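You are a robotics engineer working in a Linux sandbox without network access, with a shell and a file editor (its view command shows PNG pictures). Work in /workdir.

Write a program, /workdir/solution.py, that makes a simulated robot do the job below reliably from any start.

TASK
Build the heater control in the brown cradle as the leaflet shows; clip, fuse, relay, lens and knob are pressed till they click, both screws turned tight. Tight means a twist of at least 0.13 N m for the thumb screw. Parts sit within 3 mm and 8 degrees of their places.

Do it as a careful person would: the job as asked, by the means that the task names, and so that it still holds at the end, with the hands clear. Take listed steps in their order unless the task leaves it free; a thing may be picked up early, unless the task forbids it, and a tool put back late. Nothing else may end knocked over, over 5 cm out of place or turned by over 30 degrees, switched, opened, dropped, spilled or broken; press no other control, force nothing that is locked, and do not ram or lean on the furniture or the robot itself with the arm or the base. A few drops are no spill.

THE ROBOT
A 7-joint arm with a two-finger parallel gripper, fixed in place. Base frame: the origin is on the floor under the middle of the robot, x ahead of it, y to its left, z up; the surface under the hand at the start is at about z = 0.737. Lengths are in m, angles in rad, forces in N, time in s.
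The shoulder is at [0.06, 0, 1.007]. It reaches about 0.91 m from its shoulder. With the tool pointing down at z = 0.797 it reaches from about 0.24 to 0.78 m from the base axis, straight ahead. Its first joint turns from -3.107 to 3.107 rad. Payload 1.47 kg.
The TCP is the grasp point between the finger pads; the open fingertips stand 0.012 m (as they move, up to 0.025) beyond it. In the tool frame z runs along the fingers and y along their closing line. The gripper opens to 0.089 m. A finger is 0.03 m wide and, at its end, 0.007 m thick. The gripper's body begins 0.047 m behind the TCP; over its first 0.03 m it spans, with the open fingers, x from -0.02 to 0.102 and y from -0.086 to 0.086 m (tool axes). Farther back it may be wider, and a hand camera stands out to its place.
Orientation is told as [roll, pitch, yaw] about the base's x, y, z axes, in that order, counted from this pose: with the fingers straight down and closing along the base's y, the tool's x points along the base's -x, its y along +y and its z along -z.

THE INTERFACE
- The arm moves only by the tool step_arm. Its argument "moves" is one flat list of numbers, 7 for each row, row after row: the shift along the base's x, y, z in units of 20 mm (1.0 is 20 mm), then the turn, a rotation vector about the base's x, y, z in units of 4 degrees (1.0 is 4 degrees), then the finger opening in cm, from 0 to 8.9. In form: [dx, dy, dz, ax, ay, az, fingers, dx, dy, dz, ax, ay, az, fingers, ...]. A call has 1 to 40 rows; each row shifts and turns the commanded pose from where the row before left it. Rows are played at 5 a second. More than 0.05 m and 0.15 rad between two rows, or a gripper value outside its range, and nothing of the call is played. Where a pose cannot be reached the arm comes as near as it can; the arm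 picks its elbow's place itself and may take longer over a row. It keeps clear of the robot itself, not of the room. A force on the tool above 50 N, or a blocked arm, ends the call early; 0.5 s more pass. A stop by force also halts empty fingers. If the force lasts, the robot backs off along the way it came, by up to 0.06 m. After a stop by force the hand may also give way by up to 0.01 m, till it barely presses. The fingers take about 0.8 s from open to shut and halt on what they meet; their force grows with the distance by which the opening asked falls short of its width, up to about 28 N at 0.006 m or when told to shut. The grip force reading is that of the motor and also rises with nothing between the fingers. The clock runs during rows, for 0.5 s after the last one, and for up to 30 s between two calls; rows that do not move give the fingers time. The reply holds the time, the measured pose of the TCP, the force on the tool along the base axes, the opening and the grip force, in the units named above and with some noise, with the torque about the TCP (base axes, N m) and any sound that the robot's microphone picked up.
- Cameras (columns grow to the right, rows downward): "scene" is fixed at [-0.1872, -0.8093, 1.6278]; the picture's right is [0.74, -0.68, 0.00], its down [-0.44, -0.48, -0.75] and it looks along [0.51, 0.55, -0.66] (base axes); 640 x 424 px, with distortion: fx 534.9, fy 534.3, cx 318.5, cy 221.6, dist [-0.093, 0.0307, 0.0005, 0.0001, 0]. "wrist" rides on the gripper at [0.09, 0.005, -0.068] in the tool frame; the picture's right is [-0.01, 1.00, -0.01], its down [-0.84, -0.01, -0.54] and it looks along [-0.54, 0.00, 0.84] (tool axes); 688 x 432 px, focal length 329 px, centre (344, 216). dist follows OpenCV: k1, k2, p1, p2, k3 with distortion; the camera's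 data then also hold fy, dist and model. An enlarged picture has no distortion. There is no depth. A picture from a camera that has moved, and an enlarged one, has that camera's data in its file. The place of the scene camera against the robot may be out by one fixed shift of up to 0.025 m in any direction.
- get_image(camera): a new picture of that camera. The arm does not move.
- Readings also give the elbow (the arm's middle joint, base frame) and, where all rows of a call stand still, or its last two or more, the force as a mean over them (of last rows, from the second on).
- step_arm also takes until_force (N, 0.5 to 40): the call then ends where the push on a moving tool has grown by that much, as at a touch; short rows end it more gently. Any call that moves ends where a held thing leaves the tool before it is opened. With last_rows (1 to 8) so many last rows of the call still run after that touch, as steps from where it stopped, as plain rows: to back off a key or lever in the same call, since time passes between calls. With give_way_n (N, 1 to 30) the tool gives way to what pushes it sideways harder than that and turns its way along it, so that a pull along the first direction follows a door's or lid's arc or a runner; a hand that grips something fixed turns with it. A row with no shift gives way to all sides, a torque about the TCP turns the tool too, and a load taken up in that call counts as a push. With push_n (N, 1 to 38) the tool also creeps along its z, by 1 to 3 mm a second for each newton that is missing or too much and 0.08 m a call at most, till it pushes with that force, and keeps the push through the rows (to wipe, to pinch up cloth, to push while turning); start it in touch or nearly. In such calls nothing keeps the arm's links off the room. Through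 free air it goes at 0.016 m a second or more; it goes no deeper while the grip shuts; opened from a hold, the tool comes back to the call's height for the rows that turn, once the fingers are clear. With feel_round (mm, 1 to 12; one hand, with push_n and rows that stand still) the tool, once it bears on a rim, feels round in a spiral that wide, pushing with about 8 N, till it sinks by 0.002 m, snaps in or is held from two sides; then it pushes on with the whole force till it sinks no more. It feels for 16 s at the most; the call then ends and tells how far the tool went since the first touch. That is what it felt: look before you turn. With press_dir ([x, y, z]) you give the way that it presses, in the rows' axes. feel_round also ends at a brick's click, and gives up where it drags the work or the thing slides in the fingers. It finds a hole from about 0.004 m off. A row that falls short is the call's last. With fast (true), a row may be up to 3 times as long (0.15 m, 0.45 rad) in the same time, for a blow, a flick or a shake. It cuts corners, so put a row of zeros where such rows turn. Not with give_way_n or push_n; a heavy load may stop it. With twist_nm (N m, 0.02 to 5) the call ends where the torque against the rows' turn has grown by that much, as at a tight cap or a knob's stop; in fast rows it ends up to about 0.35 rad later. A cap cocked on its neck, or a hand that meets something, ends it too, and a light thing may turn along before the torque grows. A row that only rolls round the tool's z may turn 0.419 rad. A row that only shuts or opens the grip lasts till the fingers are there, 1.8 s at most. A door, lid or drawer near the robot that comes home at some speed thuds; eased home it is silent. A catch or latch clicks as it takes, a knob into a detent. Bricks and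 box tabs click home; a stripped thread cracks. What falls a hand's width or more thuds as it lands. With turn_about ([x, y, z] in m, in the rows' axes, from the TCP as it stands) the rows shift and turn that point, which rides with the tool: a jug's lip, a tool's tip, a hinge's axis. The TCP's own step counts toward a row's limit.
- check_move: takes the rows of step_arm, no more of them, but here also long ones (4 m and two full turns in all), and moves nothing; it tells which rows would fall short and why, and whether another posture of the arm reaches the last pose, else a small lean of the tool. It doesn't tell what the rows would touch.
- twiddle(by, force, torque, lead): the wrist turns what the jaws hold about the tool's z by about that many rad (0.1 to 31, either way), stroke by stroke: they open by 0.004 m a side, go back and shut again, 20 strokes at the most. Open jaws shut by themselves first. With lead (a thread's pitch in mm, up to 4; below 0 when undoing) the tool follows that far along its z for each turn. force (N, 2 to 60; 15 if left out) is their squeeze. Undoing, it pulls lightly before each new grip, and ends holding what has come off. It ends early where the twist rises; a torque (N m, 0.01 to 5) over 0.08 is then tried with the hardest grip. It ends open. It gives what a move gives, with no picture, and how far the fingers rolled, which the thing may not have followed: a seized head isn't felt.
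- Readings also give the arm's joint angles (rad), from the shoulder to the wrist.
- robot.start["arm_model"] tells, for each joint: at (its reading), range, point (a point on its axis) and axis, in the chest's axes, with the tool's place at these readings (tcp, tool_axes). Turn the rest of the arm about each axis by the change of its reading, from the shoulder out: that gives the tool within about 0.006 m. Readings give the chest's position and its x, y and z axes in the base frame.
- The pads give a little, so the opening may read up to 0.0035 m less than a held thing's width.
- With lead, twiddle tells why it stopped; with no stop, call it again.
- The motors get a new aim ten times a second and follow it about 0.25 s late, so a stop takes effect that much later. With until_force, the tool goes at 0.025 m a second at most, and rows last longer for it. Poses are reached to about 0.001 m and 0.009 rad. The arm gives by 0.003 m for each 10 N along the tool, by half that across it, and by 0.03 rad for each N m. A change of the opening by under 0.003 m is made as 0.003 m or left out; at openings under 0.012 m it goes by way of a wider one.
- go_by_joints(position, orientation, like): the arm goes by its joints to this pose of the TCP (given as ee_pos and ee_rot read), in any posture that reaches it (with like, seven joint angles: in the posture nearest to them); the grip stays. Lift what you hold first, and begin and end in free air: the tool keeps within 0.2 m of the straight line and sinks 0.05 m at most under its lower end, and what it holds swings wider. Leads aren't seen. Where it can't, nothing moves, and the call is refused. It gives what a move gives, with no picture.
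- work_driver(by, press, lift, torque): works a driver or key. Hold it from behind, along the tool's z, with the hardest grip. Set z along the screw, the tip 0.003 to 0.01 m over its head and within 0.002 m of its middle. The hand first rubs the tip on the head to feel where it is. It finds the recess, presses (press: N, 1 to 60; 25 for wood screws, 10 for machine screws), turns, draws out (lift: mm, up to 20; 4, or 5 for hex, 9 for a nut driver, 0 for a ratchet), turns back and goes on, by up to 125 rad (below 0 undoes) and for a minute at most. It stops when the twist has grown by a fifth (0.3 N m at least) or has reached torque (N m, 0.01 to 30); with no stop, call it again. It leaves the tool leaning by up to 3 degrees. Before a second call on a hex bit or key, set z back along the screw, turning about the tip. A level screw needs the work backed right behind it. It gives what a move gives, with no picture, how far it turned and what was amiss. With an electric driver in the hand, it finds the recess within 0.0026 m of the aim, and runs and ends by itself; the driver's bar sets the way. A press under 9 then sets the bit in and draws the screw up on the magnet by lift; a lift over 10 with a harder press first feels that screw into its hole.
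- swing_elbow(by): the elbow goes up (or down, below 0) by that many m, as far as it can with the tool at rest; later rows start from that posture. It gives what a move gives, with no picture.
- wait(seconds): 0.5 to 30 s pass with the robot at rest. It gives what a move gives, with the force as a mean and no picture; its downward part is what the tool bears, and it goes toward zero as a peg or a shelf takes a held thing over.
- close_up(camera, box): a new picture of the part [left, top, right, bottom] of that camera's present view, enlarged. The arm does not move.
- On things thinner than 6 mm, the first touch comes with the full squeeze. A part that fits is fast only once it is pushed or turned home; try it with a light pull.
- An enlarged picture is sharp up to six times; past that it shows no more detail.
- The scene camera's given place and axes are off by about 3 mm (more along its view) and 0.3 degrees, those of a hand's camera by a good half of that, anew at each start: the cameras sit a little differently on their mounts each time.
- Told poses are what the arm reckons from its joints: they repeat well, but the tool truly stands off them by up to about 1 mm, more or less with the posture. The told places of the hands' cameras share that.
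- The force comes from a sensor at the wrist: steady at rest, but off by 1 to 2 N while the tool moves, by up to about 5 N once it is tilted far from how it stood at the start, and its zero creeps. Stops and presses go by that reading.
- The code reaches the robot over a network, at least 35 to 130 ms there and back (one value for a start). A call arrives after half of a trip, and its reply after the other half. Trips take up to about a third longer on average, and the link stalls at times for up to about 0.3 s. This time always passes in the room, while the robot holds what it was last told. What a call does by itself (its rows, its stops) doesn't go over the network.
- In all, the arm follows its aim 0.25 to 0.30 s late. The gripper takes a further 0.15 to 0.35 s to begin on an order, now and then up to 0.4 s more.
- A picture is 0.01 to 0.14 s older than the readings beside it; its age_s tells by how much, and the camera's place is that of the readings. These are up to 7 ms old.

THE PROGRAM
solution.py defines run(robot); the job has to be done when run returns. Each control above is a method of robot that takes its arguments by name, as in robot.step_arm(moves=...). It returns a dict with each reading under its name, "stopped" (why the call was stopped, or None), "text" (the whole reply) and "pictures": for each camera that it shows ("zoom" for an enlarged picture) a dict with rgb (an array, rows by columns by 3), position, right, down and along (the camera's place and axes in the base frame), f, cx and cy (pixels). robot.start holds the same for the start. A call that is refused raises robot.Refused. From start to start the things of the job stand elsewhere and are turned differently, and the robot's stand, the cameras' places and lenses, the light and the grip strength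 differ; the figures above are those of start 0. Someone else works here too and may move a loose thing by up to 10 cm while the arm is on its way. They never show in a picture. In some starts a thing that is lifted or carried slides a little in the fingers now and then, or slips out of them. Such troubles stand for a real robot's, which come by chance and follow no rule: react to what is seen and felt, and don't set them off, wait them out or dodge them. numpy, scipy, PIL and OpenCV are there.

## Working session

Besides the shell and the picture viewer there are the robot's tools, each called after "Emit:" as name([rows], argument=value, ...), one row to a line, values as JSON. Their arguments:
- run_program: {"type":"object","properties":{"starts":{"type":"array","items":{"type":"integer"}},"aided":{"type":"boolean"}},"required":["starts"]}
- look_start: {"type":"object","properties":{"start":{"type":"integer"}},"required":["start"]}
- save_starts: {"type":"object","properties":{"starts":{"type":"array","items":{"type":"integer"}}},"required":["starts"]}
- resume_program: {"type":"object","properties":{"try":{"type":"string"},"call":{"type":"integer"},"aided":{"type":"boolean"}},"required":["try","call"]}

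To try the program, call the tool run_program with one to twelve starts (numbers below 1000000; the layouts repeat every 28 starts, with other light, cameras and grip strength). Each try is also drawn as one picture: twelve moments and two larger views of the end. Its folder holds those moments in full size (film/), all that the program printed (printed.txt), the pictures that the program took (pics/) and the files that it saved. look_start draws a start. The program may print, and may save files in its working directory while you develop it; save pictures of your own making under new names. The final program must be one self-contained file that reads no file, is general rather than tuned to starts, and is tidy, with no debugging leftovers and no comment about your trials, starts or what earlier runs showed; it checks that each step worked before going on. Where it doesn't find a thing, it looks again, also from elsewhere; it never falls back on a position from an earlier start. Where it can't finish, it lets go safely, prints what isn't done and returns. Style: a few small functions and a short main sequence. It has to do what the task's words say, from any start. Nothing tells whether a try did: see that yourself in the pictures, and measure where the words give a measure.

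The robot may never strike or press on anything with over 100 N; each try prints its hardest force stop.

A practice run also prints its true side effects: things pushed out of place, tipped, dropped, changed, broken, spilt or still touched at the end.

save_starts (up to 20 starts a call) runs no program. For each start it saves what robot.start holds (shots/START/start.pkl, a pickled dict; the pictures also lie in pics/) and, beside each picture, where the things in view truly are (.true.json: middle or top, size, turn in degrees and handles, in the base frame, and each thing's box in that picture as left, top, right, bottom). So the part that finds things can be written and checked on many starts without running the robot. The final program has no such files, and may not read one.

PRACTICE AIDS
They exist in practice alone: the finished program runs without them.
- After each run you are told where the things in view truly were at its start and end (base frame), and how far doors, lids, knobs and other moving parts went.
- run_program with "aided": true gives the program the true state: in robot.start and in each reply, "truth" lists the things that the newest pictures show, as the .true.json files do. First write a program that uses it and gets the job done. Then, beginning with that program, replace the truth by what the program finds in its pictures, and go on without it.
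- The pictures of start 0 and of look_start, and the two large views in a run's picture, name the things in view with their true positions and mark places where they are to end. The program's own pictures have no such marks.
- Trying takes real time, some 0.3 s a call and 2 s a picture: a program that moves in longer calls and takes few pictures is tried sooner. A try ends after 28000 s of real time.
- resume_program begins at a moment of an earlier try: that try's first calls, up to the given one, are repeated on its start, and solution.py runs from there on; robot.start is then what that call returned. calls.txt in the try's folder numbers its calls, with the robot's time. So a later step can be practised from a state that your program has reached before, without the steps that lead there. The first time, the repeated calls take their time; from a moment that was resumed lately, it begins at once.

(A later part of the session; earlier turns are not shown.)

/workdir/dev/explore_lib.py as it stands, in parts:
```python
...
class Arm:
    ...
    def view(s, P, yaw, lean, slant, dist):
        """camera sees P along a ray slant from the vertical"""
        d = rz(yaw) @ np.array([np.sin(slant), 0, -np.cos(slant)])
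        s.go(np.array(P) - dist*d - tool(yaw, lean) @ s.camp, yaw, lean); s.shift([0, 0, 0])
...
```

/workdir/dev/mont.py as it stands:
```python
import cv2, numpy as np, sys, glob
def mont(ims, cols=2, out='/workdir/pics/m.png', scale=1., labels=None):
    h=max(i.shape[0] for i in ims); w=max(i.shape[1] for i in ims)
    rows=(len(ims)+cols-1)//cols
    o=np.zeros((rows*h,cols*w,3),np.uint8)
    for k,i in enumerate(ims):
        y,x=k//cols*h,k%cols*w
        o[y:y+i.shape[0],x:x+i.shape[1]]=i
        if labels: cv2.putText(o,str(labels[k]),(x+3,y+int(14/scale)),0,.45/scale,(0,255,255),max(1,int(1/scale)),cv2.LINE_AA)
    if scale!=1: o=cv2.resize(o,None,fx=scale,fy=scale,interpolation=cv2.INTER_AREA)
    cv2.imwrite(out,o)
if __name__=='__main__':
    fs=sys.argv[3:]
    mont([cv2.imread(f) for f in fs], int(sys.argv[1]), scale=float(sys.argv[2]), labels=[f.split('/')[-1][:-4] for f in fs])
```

View /workdir/pics/m.png

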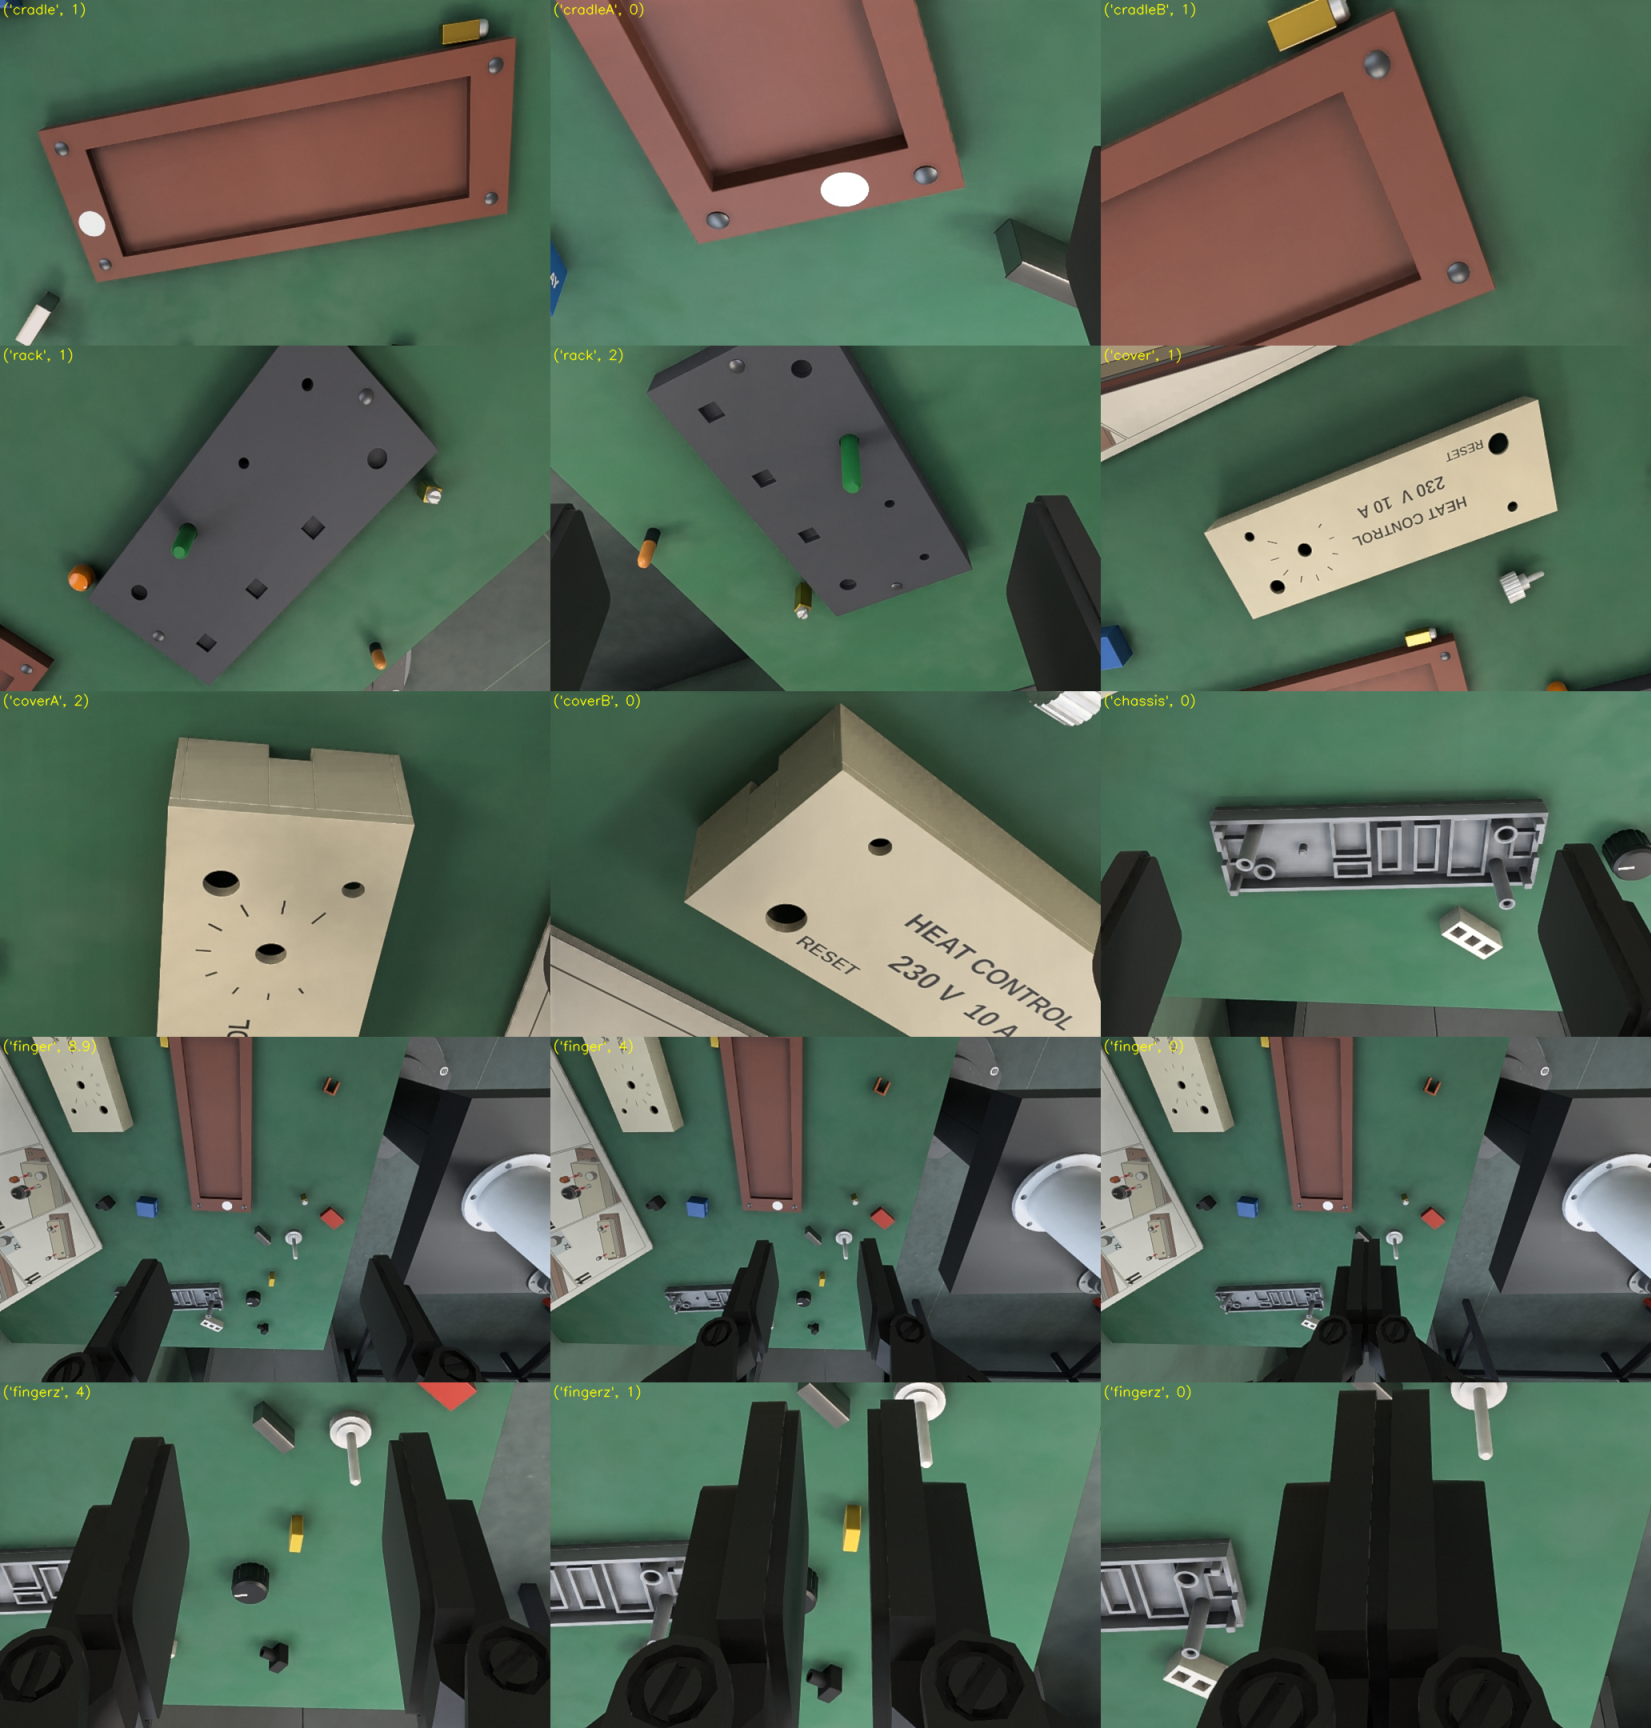

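```bash
mkdir -p /workdir/dev/src && cd /workdir/dev && cat > src/a_geometry.py <<'EOF'
"""Builds the heater control in its cradle, step by step as the leaflet shows.

Lengths are in mm and angles in degrees; a pose is a 4 x 4 matrix. Every thing is located by
fitting the edges of its model to pictures from the wrist camera.
"""
import itertools
from dataclasses import dataclass, field

import cv2
import numpy as np
from scipy.spatial.transform import Rotation

X, Y, Z = np.eye(3)


# ---------------------------------------------------------------- geometry

def shift(x=0.0, y=0.0, z=0.0):
    pose = np.eye(4)
    pose[:3, 3] = x, y, z
    return pose


def turn(vector):
    """The pose of a rotation vector in degrees."""
    pose = np.eye(4)
    pose[:3, :3] = cv2.Rodrigues(np.radians(np.asarray(vector, float)))[0]
    return pose


def rotation_vector(pose):
    return Rotation.from_matrix(pose[:3, :3]).as_rotvec(degrees=True)


def inverse(pose):
    return np.linalg.inv(pose)


def apply(pose, points):
    return np.asarray(points) @ pose[:3, :3].T + pose[:3, 3]


def unit(vectors):
    return vectors / (np.linalg.norm(vectors, axis=-1, keepdims=True) + 1e-12)


def length(vectors):
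    return np.linalg.norm(vectors, axis=-1)


def dot(a, b):
    return (a * b).sum(-1)


def heading(vector):
    return np.degrees(np.arctan2(vector[1], vector[0]))


def wrap(angle):
    return (angle + 180) % 360 - 180


def nudged(pose, step, pivot):
    """The pose shifted by step[:3] and turned by step[3:6], both in the frame `pivot`."""
    return pivot @ shift(*step[:3]) @ turn(step[3:6]) @ inverse(pivot) @ pose


def spaced(low, high, pitch):
    count = max(1, int((high - low) / pitch + 0.51))
    return low + (np.arange(count) + 0.5) * (high - low) / count


# ---------------------------------------------------------------- shapes

@dataclass
class Solid:
    """A convex body less its holes. A row of `edges` holds a point, the tangent, the normals
    of the two faces that meet there, and the radius by which the edge is rounded."""
    planes: np.ndarray
    corners: np.ndarray
    edges: np.ndarray
    colour: str = None
    holes: tuple = ()

    def moved(self, pose):
        planes = self.planes @ inverse(pose)
        turned = [self.edges[:, i:i + 3] @ pose[:3, :3].T for i in (3, 6, 9)]
        edges = np.column_stack([apply(pose, self.edges[:, :3]), *map(unit, turned),
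                                 self.edges[:, 12] * length(pose[:3, 0])])
        return Solid(planes / length(planes[:, :3])[:, None], apply(pose, self.corners), edges,
                     self.colour, tuple(hole.moved(pose) for hole in self.holes))

    def contains(self, points):
        inside = (points @ self.planes[:, :3].T + self.planes[:, 3]).max(1) < 0
        for hole in self.holes:
            inside &= ~hole.contains(points)
        return inside

    def span(self, eye, rays):
        """Where the rays from `eye` enter and leave the body, in lengths of each ray."""
        slope = self.planes[:, :3] @ rays.T + 1e-12
        cut = -(self.planes[:, :3] @ eye + self.planes[:, 3])[:, None] / slope
        enter = np.where(slope < 0, cut, 0).max(0)
        leave = np.where(slope > 0, cut, np.inf).min(0)
        for hole in self.holes:
            start, end = hole.span(eye, rays)
            enter = np.where((start <= enter) & (enter < end), end, enter)
        return enter, leave


def box(width, depth, z, colour=None, at=(0, 0), rounding=0.0, holes=()):
    middle = np.array([*at, (z[0] + z[1]) / 2])
    half = np.array([width, depth, z[1] - z[0]]) / 2
    normals = np.vstack([np.eye(3), -np.eye(3)])
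    edges = []
    for along, a, b in ((X, Y, Z), (Y, Z, X), (Z, X, Y)):
        reach = half @ along - rounding
        for u, v in itertools.product((a, -a), (b, -b)):
            edges += [[*(middle + (u + v) * (half - rounding) + t * along), *along, *u, *v, rounding]
                      for t in spaced(-reach, reach, 0.8 + reach / 50)]
    corners = middle + half * np.array(list(itertools.product((-1, 1), repeat=3)))
    planes = np.column_stack([normals, -normals @ middle - np.tile(half, 2)])
    return Solid(planes, corners, np.array(edges), colour, tuple(holes))


def rod(diameter, z, colour=None, at=(0, 0), tip=None, holes=()):
    """An upright cylinder, or a cone whose upper end has the diameter `tip`."""
    radii = diameter / 2, (tip or diameter) / 2
    angles = spaced(0, 2 * np.pi, np.pi / (8 if diameter < 10 else 16))
    out = np.column_stack([np.cos(angles), np.sin(angles), 0 * angles])
    normals = unit(out * (z[1] - z[0]) + Z * (radii[0] - radii[1]))
    rims = [[*at, height] + radius * out for height, radius in zip(z, radii)]
    edges = [[*point, *np.cross(Z, outward), *normal, *cap, 0]
             for rim, cap in zip(rims, (-Z, Z)) for point, outward, normal in zip(rim, out, normals)]
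    if tip is None and colour:
        edges += [[*at, height, *way, *np.zeros(6), radii[0]]
                  for height in spaced(*z, 1.0) for way in (Z, -Z)]
    sides = np.column_stack([normals, -dot(normals, rims[0])])
    planes = np.vstack([sides, [*-Z, z[0]], [*Z, -z[1]]])
    return Solid(planes, np.vstack(rims), np.array(edges), colour, tuple(holes))


class Shape:
    """A union of solids."""

    def __init__(self, solids, scale=1.0):
        self.solids = [solid.moved(np.diag([scale, scale, scale, 1])) for solid in solids]
        self.corners = np.vstack([solid.corners for solid in self.solids])
        self.low, self.high = self.corners.min(0), self.corners.max(0)
        self.middle = (self.low + self.high) / 2
        self.radius = length(self.corners - self.middle).max()
        edges = np.vstack([body.edges for solid in self.solids for body in (solid, *solid.holes)])
        self.edges = edges[self.creased(edges)]

    def contains(self, points):
        return np.any([solid.contains(points) for solid in self.solids], axis=0)

    def creased(self, edges):
        """Which edges of the single solids are edges of the union too."""
        a, b = edges[:, 6:9], edges[:, 9:12]
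        corner = edges[:, :3] + (a + b) * edges[:, 12:]
        filled = sum(self.contains(corner + 0.1 * (i * a + j * b))
                     for i, j in itertools.product((-1, 1), repeat=2))
        return (filled % 2 == 1) | (length(a) == 0) | (np.abs(dot(a, b)) > 0.01)

    def depths(self, eye, rays):
        """For each solid and ray, how many ray lengths from `eye` they meet."""
        spans = [solid.span(eye, rays) for solid in self.solids]
        return np.array([np.where(enter < leave, enter, np.inf) for enter, leave in spans])

    def hides(self, eye, points, slack=0.5):
        rays = points - eye
        return (1 - self.depths(eye, rays).min(0)) * length(rays) > slack

    def contour(self, eye):
        """Points, tangents and weights of the edges that show from `eye`."""
        point, tangent, a, b = (self.edges[:, i:i + 3] for i in (0, 3, 6, 9))
        radius, sight = self.edges[:, 12:], unit(eye - point)
        flank = length(a) == 0
        outline = flank | ((dot(a, sight) > 0) != (dot(b, sight) > 0))
        aside = unit(np.cross(tangent, sight))
        aside *= np.where(dot(aside, a + b) < 0, -1, 1)[:, None]
        point = point + radius * np.where(outline[:, None], aside, unit(a + b))
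        shown = ~self.hides(eye, point + aside * radius * np.where(flank, 0.03, 0.45 * outline)[:, None],
                            0.5 + radius[:, 0] * ~outline)
        weight = np.where(outline | (radius[:, 0] == 0), 1.0, 0.3)
        return point[shown], tangent[shown], weight[shown]
EOF
cat > src/c_vision.py <<'EOF'


# ---------------------------------------------------------------- fitting shapes to pictures

class View:
    """A picture, the pose of its camera, and the (shape, pose) pairs that may hide things in it."""

    def __init__(self, picture, pose, screens=()):
        self.rgb = picture["rgb"]
        self.focal, self.centre = picture["f"], np.array([picture["cx"], picture["cy"]]) - 0.5
        self.size = np.array(self.rgb.shape[1::-1])
        self.pose, self.screens = pose, list(screens)
        self.tone = np.log(self.rgb.astype(np.float32) + 25)
        self.blurs = {}

    @property
    def eye(self):
        return self.pose[:3, 3]

    def blurred(self, sigma):
        sigma = round(2 * sigma) / 2
        if sigma not in self.blurs:
            self.blurs[sigma] = cv2.GaussianBlur(self.tone, (0, 0), sigma)
        return self.blurs[sigma]

    def pixels(self, local):
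        return self.focal * local[..., :2] / np.maximum(local[..., 2:], 1) + self.centre

    def project(self, points):
        return self.pixels(apply(inverse(self.pose), points))

    def rays(self, pixels):
        flat = (np.asarray(pixels, float) - self.centre) / self.focal
        return flat @ self.pose[:3, :2].T + self.pose[:3, 2]

    def on_level(self, pixels, height):
        rays = self.rays(pixels)
        return self.eye + rays * (height - self.eye[2]) / np.minimum(rays[..., 2:], -1e-3)

    def frames(self, pixels, margin=3):
        return np.all((pixels > margin) & (pixels < self.size - 1 - margin), axis=-1)

    def sees(self, points):
        seen = self.frames(self.project(points))
        for shape, pose in self.screens:
            back = inverse(pose)
            seen &= ~shape.hides(apply(back, self.eye), apply(back, points), 1.5)
        return seen

    def contour(self, shape, pose):
        """The visible edge points of a shape, with their pixels, normals there and weights."""
        points, tangents, weights = shape.contour(apply(inverse(pose), self.eye))
        placed = apply(pose, points)
        pixels = self.project(placed)
        along = (self.project(apply(pose, points + 0.1 * tangents)) - pixels) * 10
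        foreshortening = length(along) * length(placed - self.eye) / self.focal
        seen = self.sees(placed) & (foreshortening > 0.2)
        normals = unit(along) @ [[0, 1], [-1, 0]]
        return points[seen], pixels[seen], normals[seen], (weights * np.minimum(foreshortening, 1))[seen]

    def zoom(self, point):
        """Pixels per mm at a point."""
        return self.focal / max(apply(inverse(self.pose), point)[2], 1)


def sample(image, pixels):
    grid = np.asarray(pixels, np.float32)
    return cv2.remap(image, grid, None, cv2.INTER_LINEAR, borderMode=cv2.BORDER_REPLICATE)


def nearest_edges(view, pixels, normals, reach):
    """How many pixels along each normal the picture has an edge, and how distinct it is (0 to 1)."""
    step = max(0.7, reach / 10)
    image = view.blurred(max(1.0, step))
    offsets = np.arange(-12, 13) * step
    lines = pixels[:, None] + offsets[:, None] * normals[:, None]
    aside = 2 * step * (normals @ [[0, 1], [-1, 0]])[:, None]
    left, middle, right = (sample(image, lines + k * aside) for k in (-1, 0, 1))
    across = length(np.gradient(left + middle + right, axis=1)) / 3 * max(1.0, step) / step
    strength = np.maximum(across - length(right - left) / 4, 0)
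    peak = (across[:, 1:-1] >= across[:, :-2]) & (across[:, 1:-1] > across[:, 2:])
    distinct = peak * (strength ** 2 / (strength ** 2 + 0.02 ** 2))[:, 1:-1]
    merit = distinct * strength[:, 1:-1] ** 0.3 * np.exp(-(offsets[1:-1] / reach) ** 2)
    rows, best = np.arange(len(pixels)), merit.argmax(1)
    before, at, after = (across[rows, best + k] for k in range(3))
    fraction = np.clip((before - after) / (2 * (before - 2 * at + after) - 1e-9), -0.5, 0.5)
    return offsets[best + 1] + fraction * step, distinct[rows, best]
EOF
cat > lib.py <<'EOF'
import glob, sys, pickle, time
sys.path.insert(0,'/workdir/dev')
SRC=''.join(open(f).read() for f in sorted(glob.glob('/workdir/dev/src/*.py')))
open('/workdir/dev/_sol.py','w').write(SRC)
from _sol import *
import _sol
from mont import mont
np.set_printoptions(precision=2, suppress=True, linewidth=200)
def campose(pic):
    T=np.eye(4); R=np.c_[pic['right'],pic['down'],pic['along']]; u,_,v=np.linalg.svd(R); T[:3,:3]=u@v; T[:3,3]=np.array(pic['position'])*1000; return T
def draw(view, items, gain=1., crop=None, size=None):
    im=np.clip(view.rgb[:,:,::-1]*gain,0,255).astype(np.uint8).copy(); allp=[]
    cs=[view.contour(s,T)[1] for s,T in items]
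    o=np.zeros(2); k=1
    if crop and len(cs) and len(cs[0]):
        lo,hi=cs[0].min(0),cs[0].max(0); h=(hi-lo).max()/2*crop; o=(lo+hi)/2-h; k=size/(2*h)
        im=cv2.warpAffine(im,np.array([[k,0,-k*o[0]],[0,k,-k*o[1]]]),(size,size),flags=cv2.INTER_CUBIC)
    for px,col in zip(cs,itertools.cycle([(255,0,255),(0,255,255),(255,255,0),(0,0,255)])):
        for p in (px-o)*k: cv2.circle(im,tuple(np.int32(np.round(p*16))),12,col,-1,cv2.LINE_AA,4)
    return im
EOF
cat > measure.py <<'EOF'
from lib import *
V=pickle.load(open('/workdir/runs/007_start0/views.pkl','rb'))
def toolT(v): T=np.eye(4); T[:3,:3]=v[2]; T[:3,3]=v[1]*1000; return T
Ms=[inverse(toolT(v))@campose(v[0]) for v in V.values()]
MOUNT=np.eye(4); MOUNT[:3,:3]=Rotation.from_matrix([m[:3,:3] for m in Ms]).mean().as_matrix(); MOUNT[:3,3]=np.mean([m[:3,3] for m in Ms],0)
def devfit(build, x0, sig, reaches=(3,2,1.5,1,.7,.5,.4,.3,.3)):
    """build(x)-> list of (view, shape, T, campose)"""
    x=np.array(x0,float); x0=x.copy(); sig=np.array(sig,float)
    for reach in reaches:
        items=build(x); obs=[]
        for v,s,T,C in items:
            v.pose=C; P,px,n,w=v.contour(s,T)
            if len(P)==0: obs.append(None); continue
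            z=v.zoom(apply(T,P.mean(0)))
            off,d=nearest_edges(v,px,n,max(2.5,reach*z))
            full=allpts(s,apply(inverse(T),v.eye)); 
            from scipy.spatial import cKDTree
            idx=cKDTree(full).query(P)[1]
            obs.append((idx,px+off[:,None]*n,n,w*d,z))
        def res(x):
            out=[]
            for (v,s,T,C),o in zip(build(x),obs):
                if o is None: continue
                idx,tg,n,w,z=o; P=allpts(s,apply(inverse(T),C[:3,3]))[idx]
                out.append(dot(v.pixels(apply(inverse(C)@T,P))-tg,n)/z)
            return np.concatenate(out)
        r=res(x); W=np.concatenate([o[3] for o in obs if o]); J=np.array([(res(x+1e-5*e)-r)/1e-5 if s>1e-6 else 0*r for e,s in zip(np.eye(len(x)),sig)]).T
        dx=np.zeros(len(x))
        for it in range(6):
            w=W/(1+((r+J@dx)/(reach/3))**2)/.2**2
            H=J.T@(J*w[:,None])+np.diag(1/(sig+1e-9)**2)
            dx=-np.linalg.solve(H,J.T@(w*r)+(x-x0)/(sig+1e-9)**2)
        x+=dx
    r=r+J@dx
    return x, np.sqrt(np.diag(np.linalg.inv(H))), np.median(abs(r[W>.3]))
def allpts(self,eye):
    point, tangent, a, b = (self.edges[:, i:i + 3] for i in (0, 3, 6, 9))
    radius, sight = self.edges[:, 12:], unit(eye - point)
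    flank = length(a) == 0
    outline = flank | ((dot(a, sight) > 0) != (dot(b, sight) > 0))
    aside = unit(np.cross(tangent, sight)); aside *= np.where(dot(aside, a + b) < 0, -1, 1)[:, None]
    return point + radius * np.where(outline[:, None], aside, unit(a + b))
def rectify(v,T,z,xr,yr,k=6):
    xs=np.arange(xr[0],xr[1],1/k); ys=np.arange(yr[1],yr[0],-1/k)
    G=np.stack([*np.meshgrid(xs,ys),np.full((len(ys),len(xs)),z)],-1)
    im=sample(v.rgb,v.project(apply(T,G)))[:,:,::-1].copy()
    for x in range(-200,200,10):
        if xr[0]<x<xr[1]:
            u=int((x-xr[0])*k); cv2.putText(im,str(x),(u-8,10),0,.35,(0,255,255))
            for y in range(-200,200,10):
                if yr[0]<y<yr[1]: cv2.drawMarker(im,(u,int((yr[1]-y)*k)),(0,255,255) if x*y else (0,0,255),0,5)
    return im
EOF
cat > m1.py <<'EOF'
from measure import *
print(MOUNT, np.std([m[:3,3] for m in Ms],0))
vs={k:View(V[k][0],campose(V[k][0])) for k in V}
print(V['cradle',1][3],V['rack',1][3])
ims=[rectify(vs['cradle',1],shift(*V['cradle',1][3][:2]*1000,737)@turn(-90*Z),10,(-130,130),(-55,55),5),
 rectify(vs['rack',1],shift(*V['rack',1][3][:2]*1000,737)@turn(-90*Z),18,(-130,130),(-70,70),5),
 rectify(vs['chassis',1],shift(594,215,737)@turn(2*Z),8,(-110,110),(-40,40),6),
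 rectify(vs['cover',1],shift(600,-200,737)@turn(90*Z),27.3,(-110,110),(-35,35),6)]
cv2.imwrite('/workdir/pics/m.png',np.vstack([i[:,:1300] for i in ims]))
EOF
python3 m1.py
```

```text
[[ -0.01  -0.84  -0.54  89.73]
 [  1.    -0.02   0.     5.28]
 [ -0.01  -0.54   0.84 -67.05]
 [  0.     0.     0.     1.  ]] [0.14 0.15 0.17]
[ 0.47 -0.1   0.74] [ 0.36 -0.38  0.76]
```

View /workdir/pics/m.png

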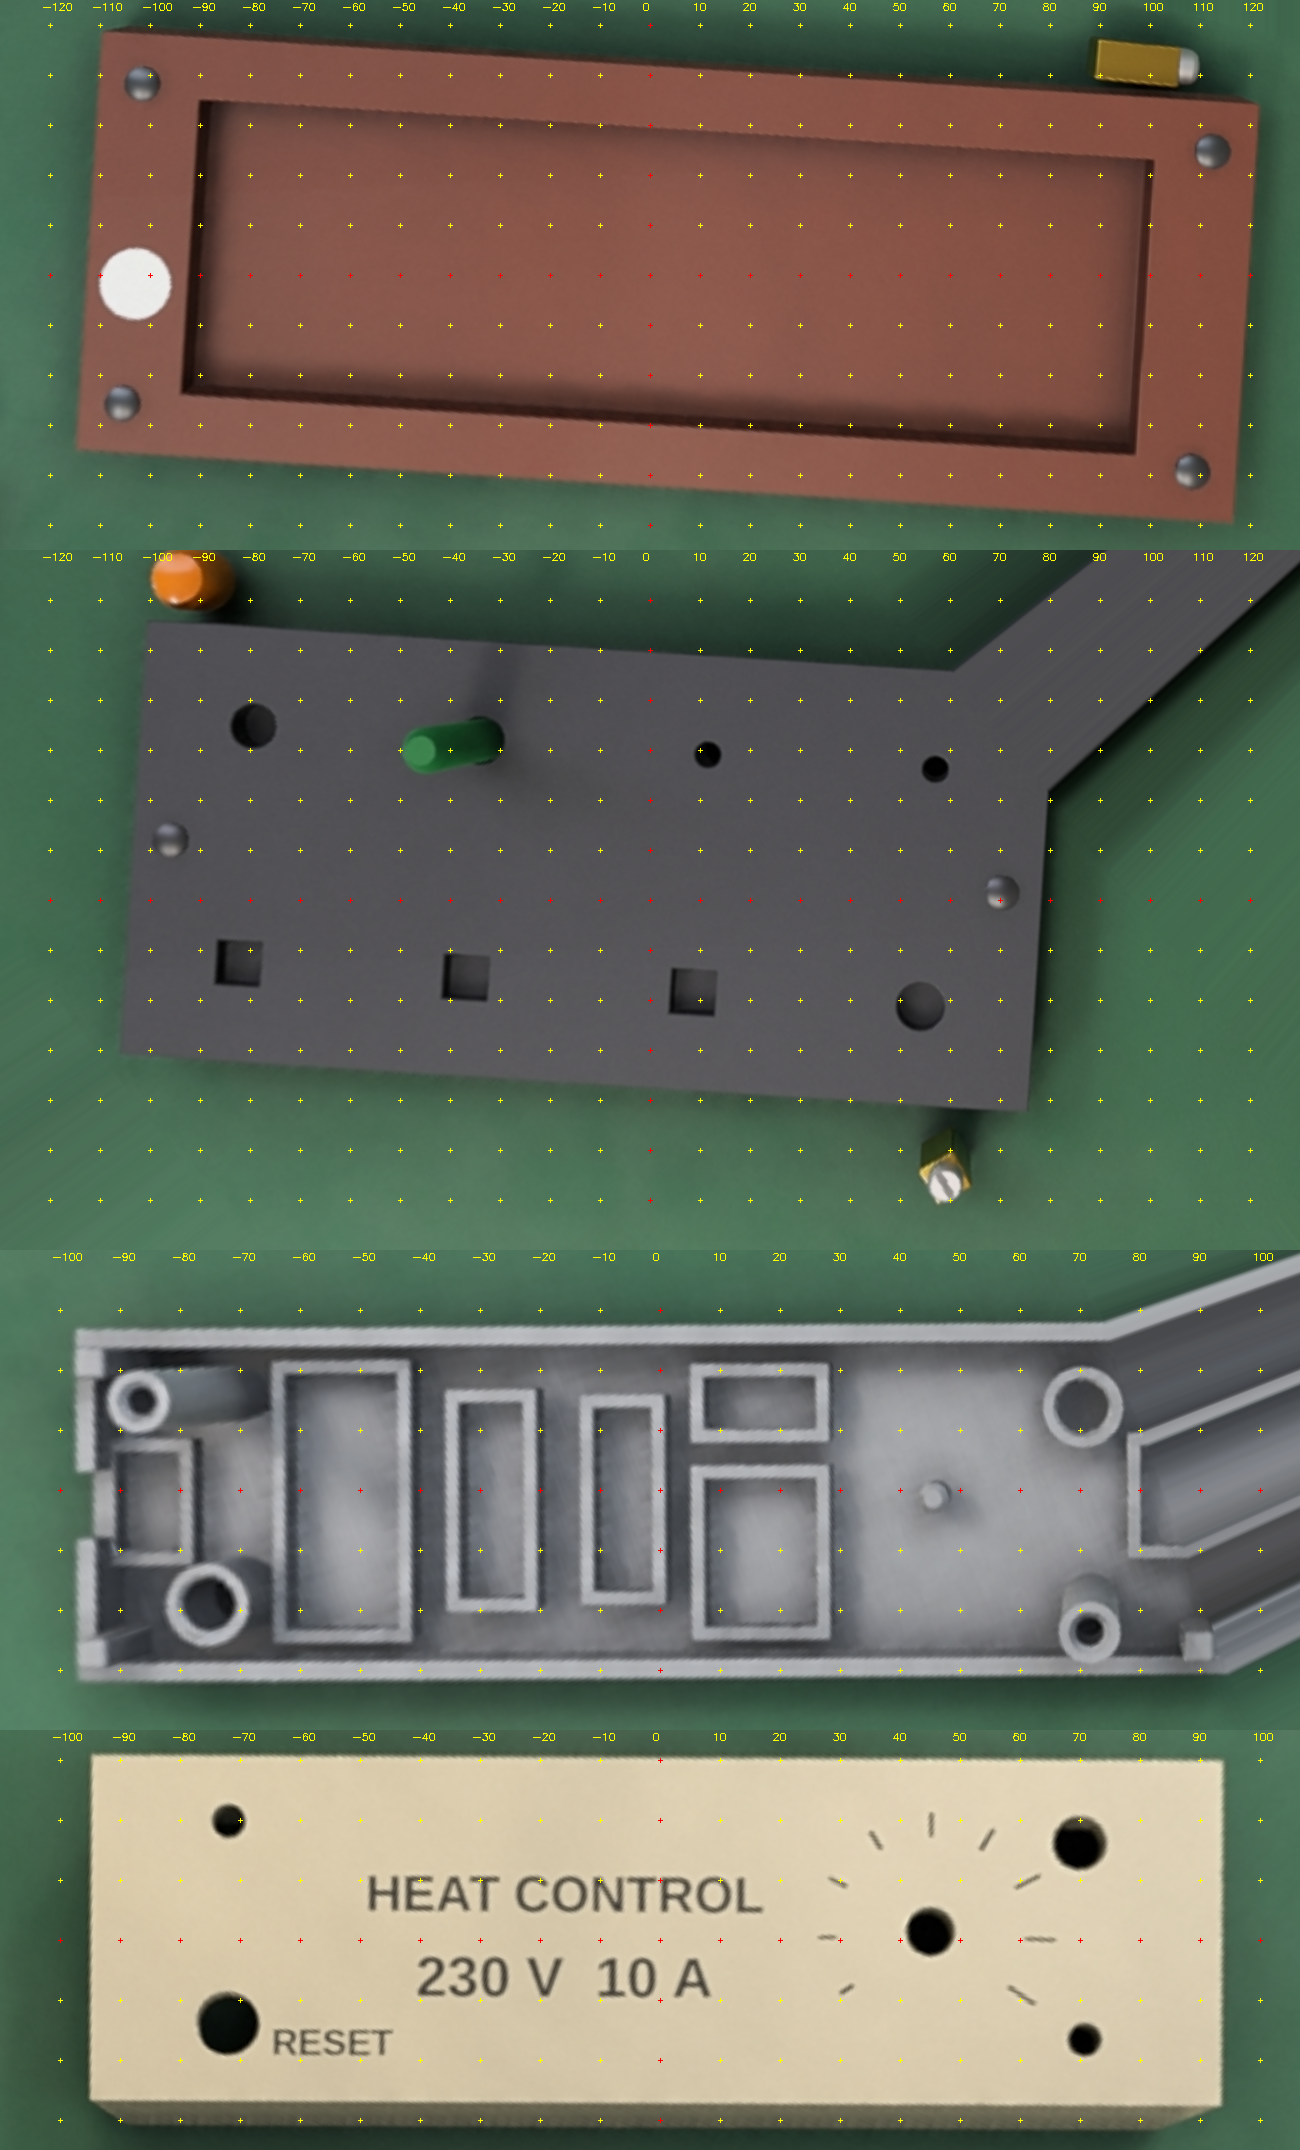

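```bash
cd /workdir/dev && cat >> measure.py <<'EOF'
CAL=np.zeros(6)
def measure(keys, make, dims, T0, cal=False, scale=1., psig=(3,3,3,.05,.05,5), fixed=(), reaches=(4,3,2,1.5,1,1,.7,.5,.4,.3,.3), nuis=.4, dsig=1.5):
    names=list(dims); vs=[View(V[k][0],campose(V[k][0])) for k in keys]; C0=[v.pose for v in vs]; n=len(names); memo={}
    def build(x):
        key=tuple(x[12:12+n])
        if key not in memo: memo[key]=Shape(make(**dict(zip(names,key))),scale)
        T=nudged(T0,x[:6],shift(*T0[:3,3]))
        return [(v,memo[key],T,shift(*x[12+n+3*i:15+n+3*i])@nudged(C,x[6:12],C@inverse(MOUNT)@shift(*MOUNT[:3,3]))) for i,(v,C) in enumerate(zip(vs,C0))]
    x0=np.r_[np.zeros(6),CAL,[dims[k]+.001 for k in names],np.zeros(3*len(vs))]
    sig=np.r_[psig,np.array([1.5]*3+[.15]*3)*cal,[0 if k in fixed else dsig for k in names],[nuis]*3*len(vs)]
    x,sd,med=devfit(build,x0,sig,reaches); items=build(x)
    print(keys[0][0],'res %.3f'%med,'pos',items[0][2][:3,3],x[3:6],'cal',x[6:12] if cal else '', 'nuis',abs(x[12+n:]).max().round(2))
    print('   ',', '.join('%s=%.2f'%(k,v) for k,v in zip(names,x[12:])))
    for v,s,T,C in items: v.pose=C
    return items
EOF
cat > m2.py <<'EOF'
from measure import *
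def cradle(L,W,H,l,w,f,dx,dy,dd): return [box(L,W,(0,H),'brown',holes=[box(l,w,(f,H+.01))]),rod(dd,(H-1,H+.05),'white',(dx,dy))]
T0=shift(*V['cradle',1][3][:2]*1000,737)@turn(-90*Z)@shift(3.5,0)@turn(-3.6*Z)
it=measure([(n,k) for n in ('cradle','cradleA','cradleB') for k in range(3)],cradle,dict(L=232,W=84,H=10,l=192,w=59,f=4,dx=-106,dy=-9,dd=14),T0,cal=True)
def cover(L,W,H,ax,ay,ad,bx,by,bd,cx,cy,cd,dx,dy,dd,ex,ey,ed,nw,nh,t):
    return [box(L,W,(0,H),'cream',holes=[rod(d,(H-t-.01,H+.01),at=(x,y)) for x,y,d in ((ax,ay,ad),(bx,by,bd),(cx,cy,cd),(dx,dy,dd),(ex,ey,ed))]+[box(L+.02,nw,(-.01,nh)),box(L-5,W-5,(-.01,H-t))])]
it2=measure([(n,k) for n in ('cover','coverA','coverB') for k in range(3)],cover,dict(L=191,W=58.4,H=27.3,ax=-72,ay=18,ad=5.5,bx=-72,by=-16,bd=10,cx=46,cy=0,cd=8,dx=71,dy=15,dd=9,ex=72,ey=-18,ed=5.5,nw=11,nh=7,t=2.5),shift(600,-200,737)@turn(89.7*Z),cal=True)
mont([draw(v,[(s,T)]) for v,s,T,C in it[1:4]+it2[4:7]],3,scale=.8)
EOF
time python3 m2.py
```

```text
cradle res 0.054 pos [466.06 -97.9  733.68] [ 0.05 -0.02 -0.08] cal [ 1.67 -1.08 -0.85  0.04 -0.03  0.07] nuis 0.31
    L=233.96, W=84.71, H=11.70, l=193.05, w=59.77, f=5.79, dx=-106.82, dy=-8.94, dd=14.21
cover res 0.032 pos [ 599.35 -199.59  733.12] [ 0.05 -0.   -0.08] cal [ 2.13 -0.9  -0.96  0.07 -0.03  0.1 ] nuis 0.22
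    L=192.01, W=58.75, H=27.15, ax=-72.69, ay=18.26, ad=5.50, bx=-72.73, by=-16.14, bd=10.50, cx=46.44, cy=0.05, cd=8.07, dx=71.72, dy=15.19, dd=8.94, ex=72.73, ey=-18.19, ed=5.49, nw=11.14, nh=5.65, t=2.90
real	0m11.069s
user	0m12.953s
sys	0m0.424s
```

View /workdir/pics/m.png

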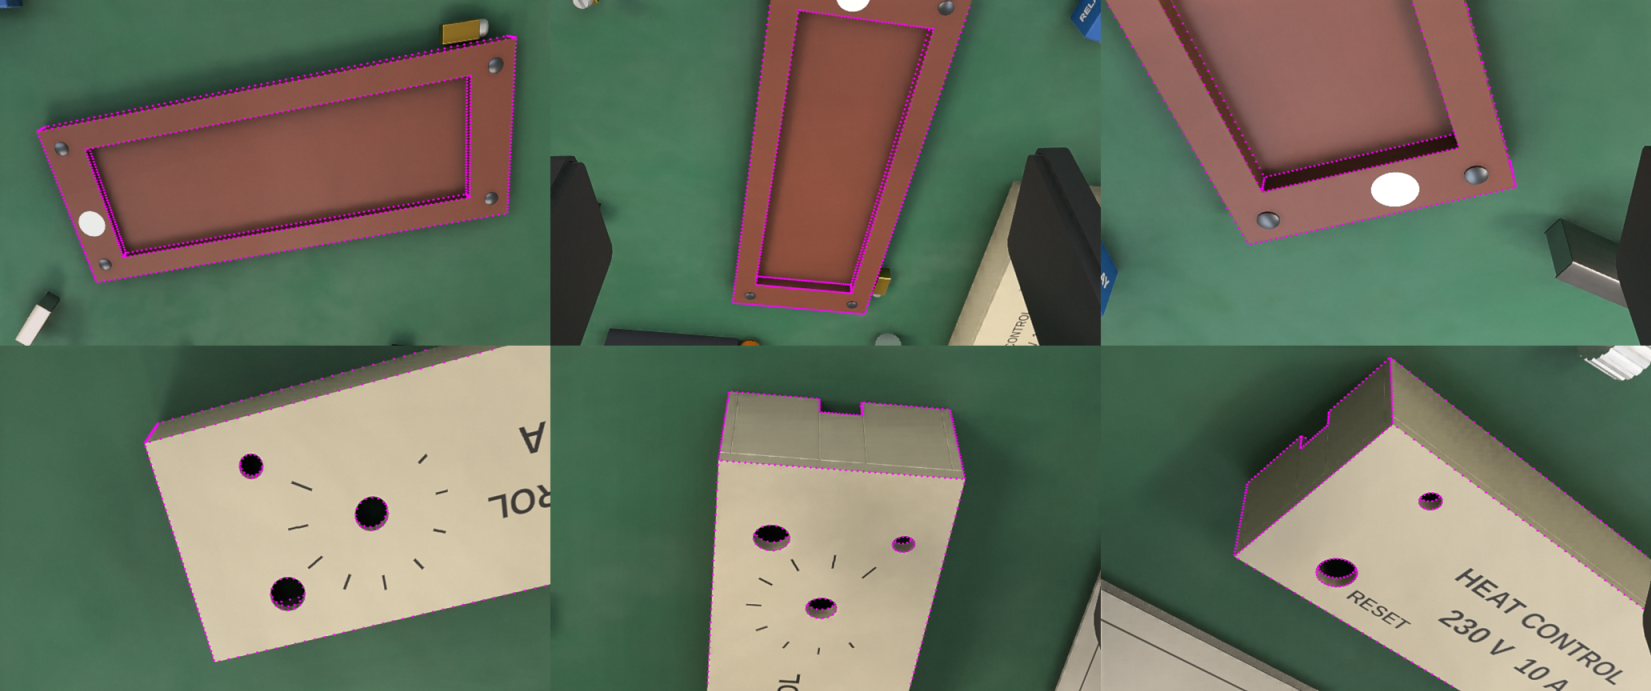

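```bash
cd /workdir/dev && sed -i 's/^CAL=np.zeros(6)/CAL=np.array([1.9,-1,-4.3,.05,-.03,.08])/' measure.py && cat > m3.py <<'EOF'
from measure import *
S=1.0106
def pocket(x,y,w,d,f,h,t): return box(w+2*t,d+2*t,(f,h),'grey',(x,y),holes=[box(w,d,(f,h+.01),at=(x,y))])
def sock(x,y,D,d,f,h): return rod(D,(f,h),'grey',(x,y),holes=[rod(d,(f,h+.01),at=(x,y))])
def chassis(**k):
    g=lambda n,s:[k[n+c] for c in s]; f=k['f']; H=k['H']
    o=[box(190,58,(0,H),'grey',holes=[box(190.02,k['nw'],(k['nh'],H+.01)),box(190-2*k['t'],58-2*k['t'],(f,H+.01))])]
    o+=[pocket(*g(n,'xywd'),f,k[n+'h'],k['pt']) for n in 'BFCRK']
    o+=[pocket(s*k['Gx'],0,k['Gw'],k['Gd'],f,k['Gh'],k['pt']) for s in (-1,1)]
    o+=[sock(*g(n,'xyDd'),f,k[n+'h']) for n in 'PL']
    o+=[sock(s*72,-s*18,k['SD'],k['Sd'],f,k['Sh']) for s in (-1,1)]
    o+=[rod(k['pd'],(f,k['ph']),'grey',(46,0))]
    o+=[box(k['qw'],k['qw'],(f,k['qh']),'grey',(s*k['qx'],t*k['qy']),.8) for s in (-1,1) for t in (-1,1)]
    return o
d=dict(f=3,H=13,t=2.5,nw=11,nh=8,pt=2,Gx=85,Gw=11,Gd=17,Gh=7,SD=9,Sd=4.5,Sh=36.5,pd=4,ph=9,qw=4.5,qh=18,qx=89.5,qy=23.5)
for n,v in dict(B=(-52,0,19,43,8),F=(-27,0,11,33,9),C=(-6,0,10,31,9),R=(17,-9,19,25,8),K=(17,16,19,9,9)).items(): d.update({n+c:x for c,x in zip('xywdh',v)})
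for n,v in dict(P=(-72,-16,13,9,15),L=(71,15,13,9,10)).items(): d.update({n+c:x for c,x in zip('xyDdh',v)})
keys=[(n,k) for n in ('chassis','chassisA','chassisB') for k in range(3)]
it=measure(keys,chassis,d,shift(594,215,737)@turn(2.3*Z),scale=S,fixed=d,reaches=(3,2,1,1))
it=measure(keys,chassis,d,it[0][2],scale=S,reaches=(1.5,1.5,1,1,.7,.5,.4,.3))
def rack(L,W,H,px,py,sd,sq,pd,ld,ed,dep):
    return [box(L,W,(0,H),'slate',holes=[rod(d,(H-dep,H+.01),at=(x*px,y*py)) for x,y,d in ((-1.5,1,ld),(-.5,1,pd),(.5,1,sd),(1.5,1,sd),(1.5,-1,ed))]+[box(sq,sq,(H-dep,H+.01),at=(x*px,-py)) for x in (-1.5,-.5,.5)])]
it2=measure([(n,k) for n in ('rack','plunger','lens','terminal') for k in range(3)],rack,dict(L=180,W=86,H=18,px=45,py=23.5,sd=5,sq=9,pd=9.5,ld=9,ed=9.5,dep=8),shift(*V['rack',1][3][:2]*1000,737)@turn(-90*Z)@shift(-12.5,6)@turn(-3.6*Z),scale=S)
mont([draw(v,[(s,T)]) for v,s,T,C in it[3:6]+it[8:]+it2[0:3:2]],3,scale=.9)
EOF
cat > m4.py <<'EOF'
from measure import *
S=1.0106; out=[]
def M(n,make,d,T,**k):
    keys=[(n,k) for k in range(3)]
    it=measure(keys,make,d,T,scale=S,fixed=d,reaches=(6,4,3,2,1.5,1),psig=(5,5,.5,.05,.05,10))
    it=measure(keys,make,d,it[0][2],scale=S,reaches=(1.5,1,1,.7,.5,.4,.3,.3),psig=(3,3,.5,.05,.05,5),nuis=.3,**k); out.extend(it[:1]+it[2:])
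def at(x,y,yaw,z=737): return shift(x,y,z)@turn(yaw*Z)
def lie(x,y,yaw,h,c,roll=0): return shift(x,y,737+h*S)@turn(yaw*Z)@turn(90*Y)@turn(roll*Z)@shift(0,0,-c*S)
def tri(n,px,z):
    v=View(V[n,1][0],campose(V[n,1][0])); return v.on_level(np.array([688-128-px[0]/.7,432-px[1]/.7]),z-4)
def direction(n,a,b,z): return heading(tri(n,b,z)-tri(n,a,z))
p=tri('lens',(116,143),750)
M('lens',lambda D,h,d,H:[rod(D,(0,h),'o'),rod(D,(h,H),'o',tip=d)],dict(D=13.5,h=11,d=10,H=14),at(*p[:2],0))
M('screw',lambda d,a,c,b,D,H:[rod(d,(0,a),'s'),rod(c,(a,b),'s'),rod(D,(b,H),'s')],dict(d=4,a=11,c=9,b=15,D=18,H=26),lie(555,-366,direction('screw',(195,100),(70,195),746),9,13))
M('plunger',lambda D,h,d,H:[rod(D,(11,h),'o'),rod(D,(h,H),'o',tip=d)],dict(D=8.3,h=38,d=5,H=42),at(395,-341,0,745))
M('lamp',lambda D,a,d,h,t,H:[rod(D,(0,a),'o'),rod(d,(a,h),'o'),rod(d,(h,H),'o',tip=t)],dict(D=8,a=9,d=7.5,h=22,t=4,H=25),at(259,-347,0))
M('terminal',lambda w,a,d,h,t,H:[box(w,w,(0,a),'o',rounding=.3),rod(d,(a,h),'o'),rod(d,(h,H),'o',tip=t)],dict(w=8,a=17,d=7.5,h=20,t=6,H=21),at(305,-435,-151))
M('clip',lambda w,d,H,i,h:[box(w,d,(0,H),'o',holes=[box(i,d+.02,(-.01,h))])],dict(w=13.5,d=12,H=15,i=9.6,h=13),lie(331,-146,direction('clip',(95,140),(185,130),749),6,7.5,90))
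M('relay',lambda w,d,H,r:[box(w,d,(0,H),'o',rounding=r)],dict(w=18,d=24,H=24,r=1),lie(581,11,-11,9,12),fixed='wdH')
M('cutout',lambda w,d,H:[box(w,d,(0,H),'o')],dict(w=9,d=30,H=18),at(416,68,-142))
M('fuse',lambda w,d,H,r:[box(w,d,(0,H),'o',rounding=r)],dict(w=10,d=32,H=21,r=1),lie(310,38,direction('fuse',(100,85),(180,190),747),5,10.5),fixed='wdH')
M('spindle',lambda D,a,c,b,d,h,t,H:[rod(D,(0,a),'o'),rod(c,(a,b),'o'),rod(d,(b,h),'o'),rod(d,(h,H),'o',tip=t)],dict(D=26,a=7,c=18,b=10,d=6,h=50,t=4,H=52.5),at(367,75,0))
M('cap',lambda w,d,H,r:[box(w,d,(0,H),'o',rounding=r)],dict(w=18,d=8,H=19,r=1),at(404,164,-98),fixed='wdH')
p=tri('knob',(222,180),756)
M('knob',lambda D,a,c,b,t,H:[rod(D,(0,a),'o'),rod(c,(a,b),'o'),rod(c,(b,H),'o',tip=t)],dict(D=28,a=14,c=26,b=18,t=23,H=20),at(*p[:2],0))
M('grommet',lambda w,d,H,r,D,z,l:[box(w,d,(0,H),'o',rounding=r),rod(D,(w/2,l),'o').moved(shift(0,0,z)@turn(90*Y))],dict(w=10,d=16,H=18,r=1,D=9,z=10,l=16),at(426,311,direction('grommet',(170,130),(75,160),748))@shift(-5.5),fixed='wdH')
M('block',lambda w,d,H,i,p,f:[box(w,d,(0,H),'o',rounding=.3,holes=[box(i,i,(f,H+.01),at=(0,p*k)) for k in (-1,0,1)])],dict(w=18,d=42,H=13,i=9,p=14,f=5),at(528,296,50))
mont([draw(v,[(s,T)],crop=1.2,size=260)[::-1,::-1] for v,s,T,C in out],7)
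EOF
(python3 m3.py | tail -4; cp ../pics/m.png ../pics/m2.png); python3 m4.py | awk 'NR%4==3||NR%4==0'
```

```text
chassis res 0.054 pos [593.73 215.19 736.65] [ 0.24 -0.13 -0.01] cal  nuis 0.37
    f=3.87, H=12.61, t=3.03, nw=11.23, nh=7.69, pt=2.13, Gx=85.95, Gw=10.82, Gd=16.84, Gh=7.56, SD=9.28, Sd=4.21, Sh=36.26, pd=4.95, ph=9.22, qw=4.93, qh=18.71, qx=89.44, qy=23.48, Bx=-52.98, By=0.02, Bw=18.89, Bd=42.91, Bh=8.56, Fx=-28.00, Fy=0.00, Fw=10.87, Fd=32.82, Fh=8.57, Cx=-6.01, Cy=0.01, Cw=9.87, Cd=30.79, Ch=8.59, Rx=16.97, Ry=-8.98, Rw=18.85, Rd=24.90, Rh=8.57, Kx=16.96, Ky=16.00, Kw=18.83, Kd=8.91, Kh=8.60, Px=-71.99, Py=-16.04, PD=13.33, Pd=8.64, Ph=15.68, Lx=70.99, Ly=15.03, LD=13.28, Ld=8.72, Lh=9.70
rack res 0.058 pos [ 368.84 -362.01  736.76] [ 0.08 -0.03 -0.09] cal  nuis 0.24
    L=183.60, W=87.70, H=16.64, px=45.90, py=23.94, sd=4.97, sq=9.19, pd=9.68, ld=9.00, ed=9.76, dep=5.57
lens res 0.026 pos [ 427.91 -276.76  736.72] [ 0.    0.   -0.01] cal  nuis 0.15
    D=13.05, h=10.62, d=10.05, H=13.17
screw res 0.030 pos [ 555.45 -353.94  745.58] [ 0.01 -0.    0.03] cal  nuis 0.16
    d=3.83, a=10.32, c=10.05, b=15.32, D=17.92, H=25.43
plunger res 0.022 pos [ 394.51 -340.43  744.51] [0.   0.   0.01] cal  nuis 0.16
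    D=8.30, h=39.06, d=5.21, H=42.32
lamp res 0.034 pos [ 258.42 -346.85  737.16] [-0.01 -0.    0.  ] cal  nuis 0.14
    D=7.88, a=9.63, d=7.28, h=20.53, t=5.03, H=23.75
terminal res 0.025 pos [ 305.09 -434.95  736.7 ] [0.01 0.   0.31] cal  nuis 0.14
    w=7.89, a=16.84, d=7.20, h=20.00, t=5.88, H=20.99
clip res 0.045 pos [ 327.65 -152.12  742.43] [-0.01 -0.    0.09] cal  nuis 0.29
    w=13.24, d=11.54, H=14.61, i=9.91, h=12.95
relay res 0.034 pos [569.18  13.46 745.98] [ 0.01 -0.   -0.1 ] cal  nuis 0.25
    w=18.00, d=24.00, H=24.00, r=1.06
cutout res 0.042 pos [416.12  67.69 736.43] [0.01 0.02 0.2 ] cal  nuis 0.15
    w=8.59, d=30.02, H=17.94
fuse res 0.029 pos [302.2   30.44 741.75] [ 0.01 -0.    0.02] cal  nuis 0.26
    w=10.00, d=32.00, H=21.00, r=1.03
spindle res 0.023 pos [367.33  74.79 737.07] [-0.    0.02  0.09] cal  nuis 0.13
    D=26.02, a=7.43, c=17.94, b=9.94, d=6.08, h=50.79, t=4.07, H=52.38
cap res 0.013 pos [403.93 163.97 736.92] [-0.   -0.01 -0.28] cal  nuis 0.14
    w=18.00, d=8.00, H=19.00, r=0.97
knob res 0.033 pos [439.79 219.1  736.48] [ 0.    0.   -0.02] cal  nuis 0.26
    D=27.92, a=13.22, c=26.36, b=16.39, t=22.95, H=17.99
grommet res 0.012 pos [421.51 313.66 736.51] [-0.   -0.    0.18] cal  nuis 0.14
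    w=10.00, d=16.00, H=18.00, r=1.26, D=8.98, z=9.02, l=16.05
block res 0.023 pos [528.48 295.68 736.66] [-0.01 -0.01  0.02] cal  nuis 0.14
    w=18.06, d=42.03, H=12.76, i=8.87, p=13.98, f=3.15
```

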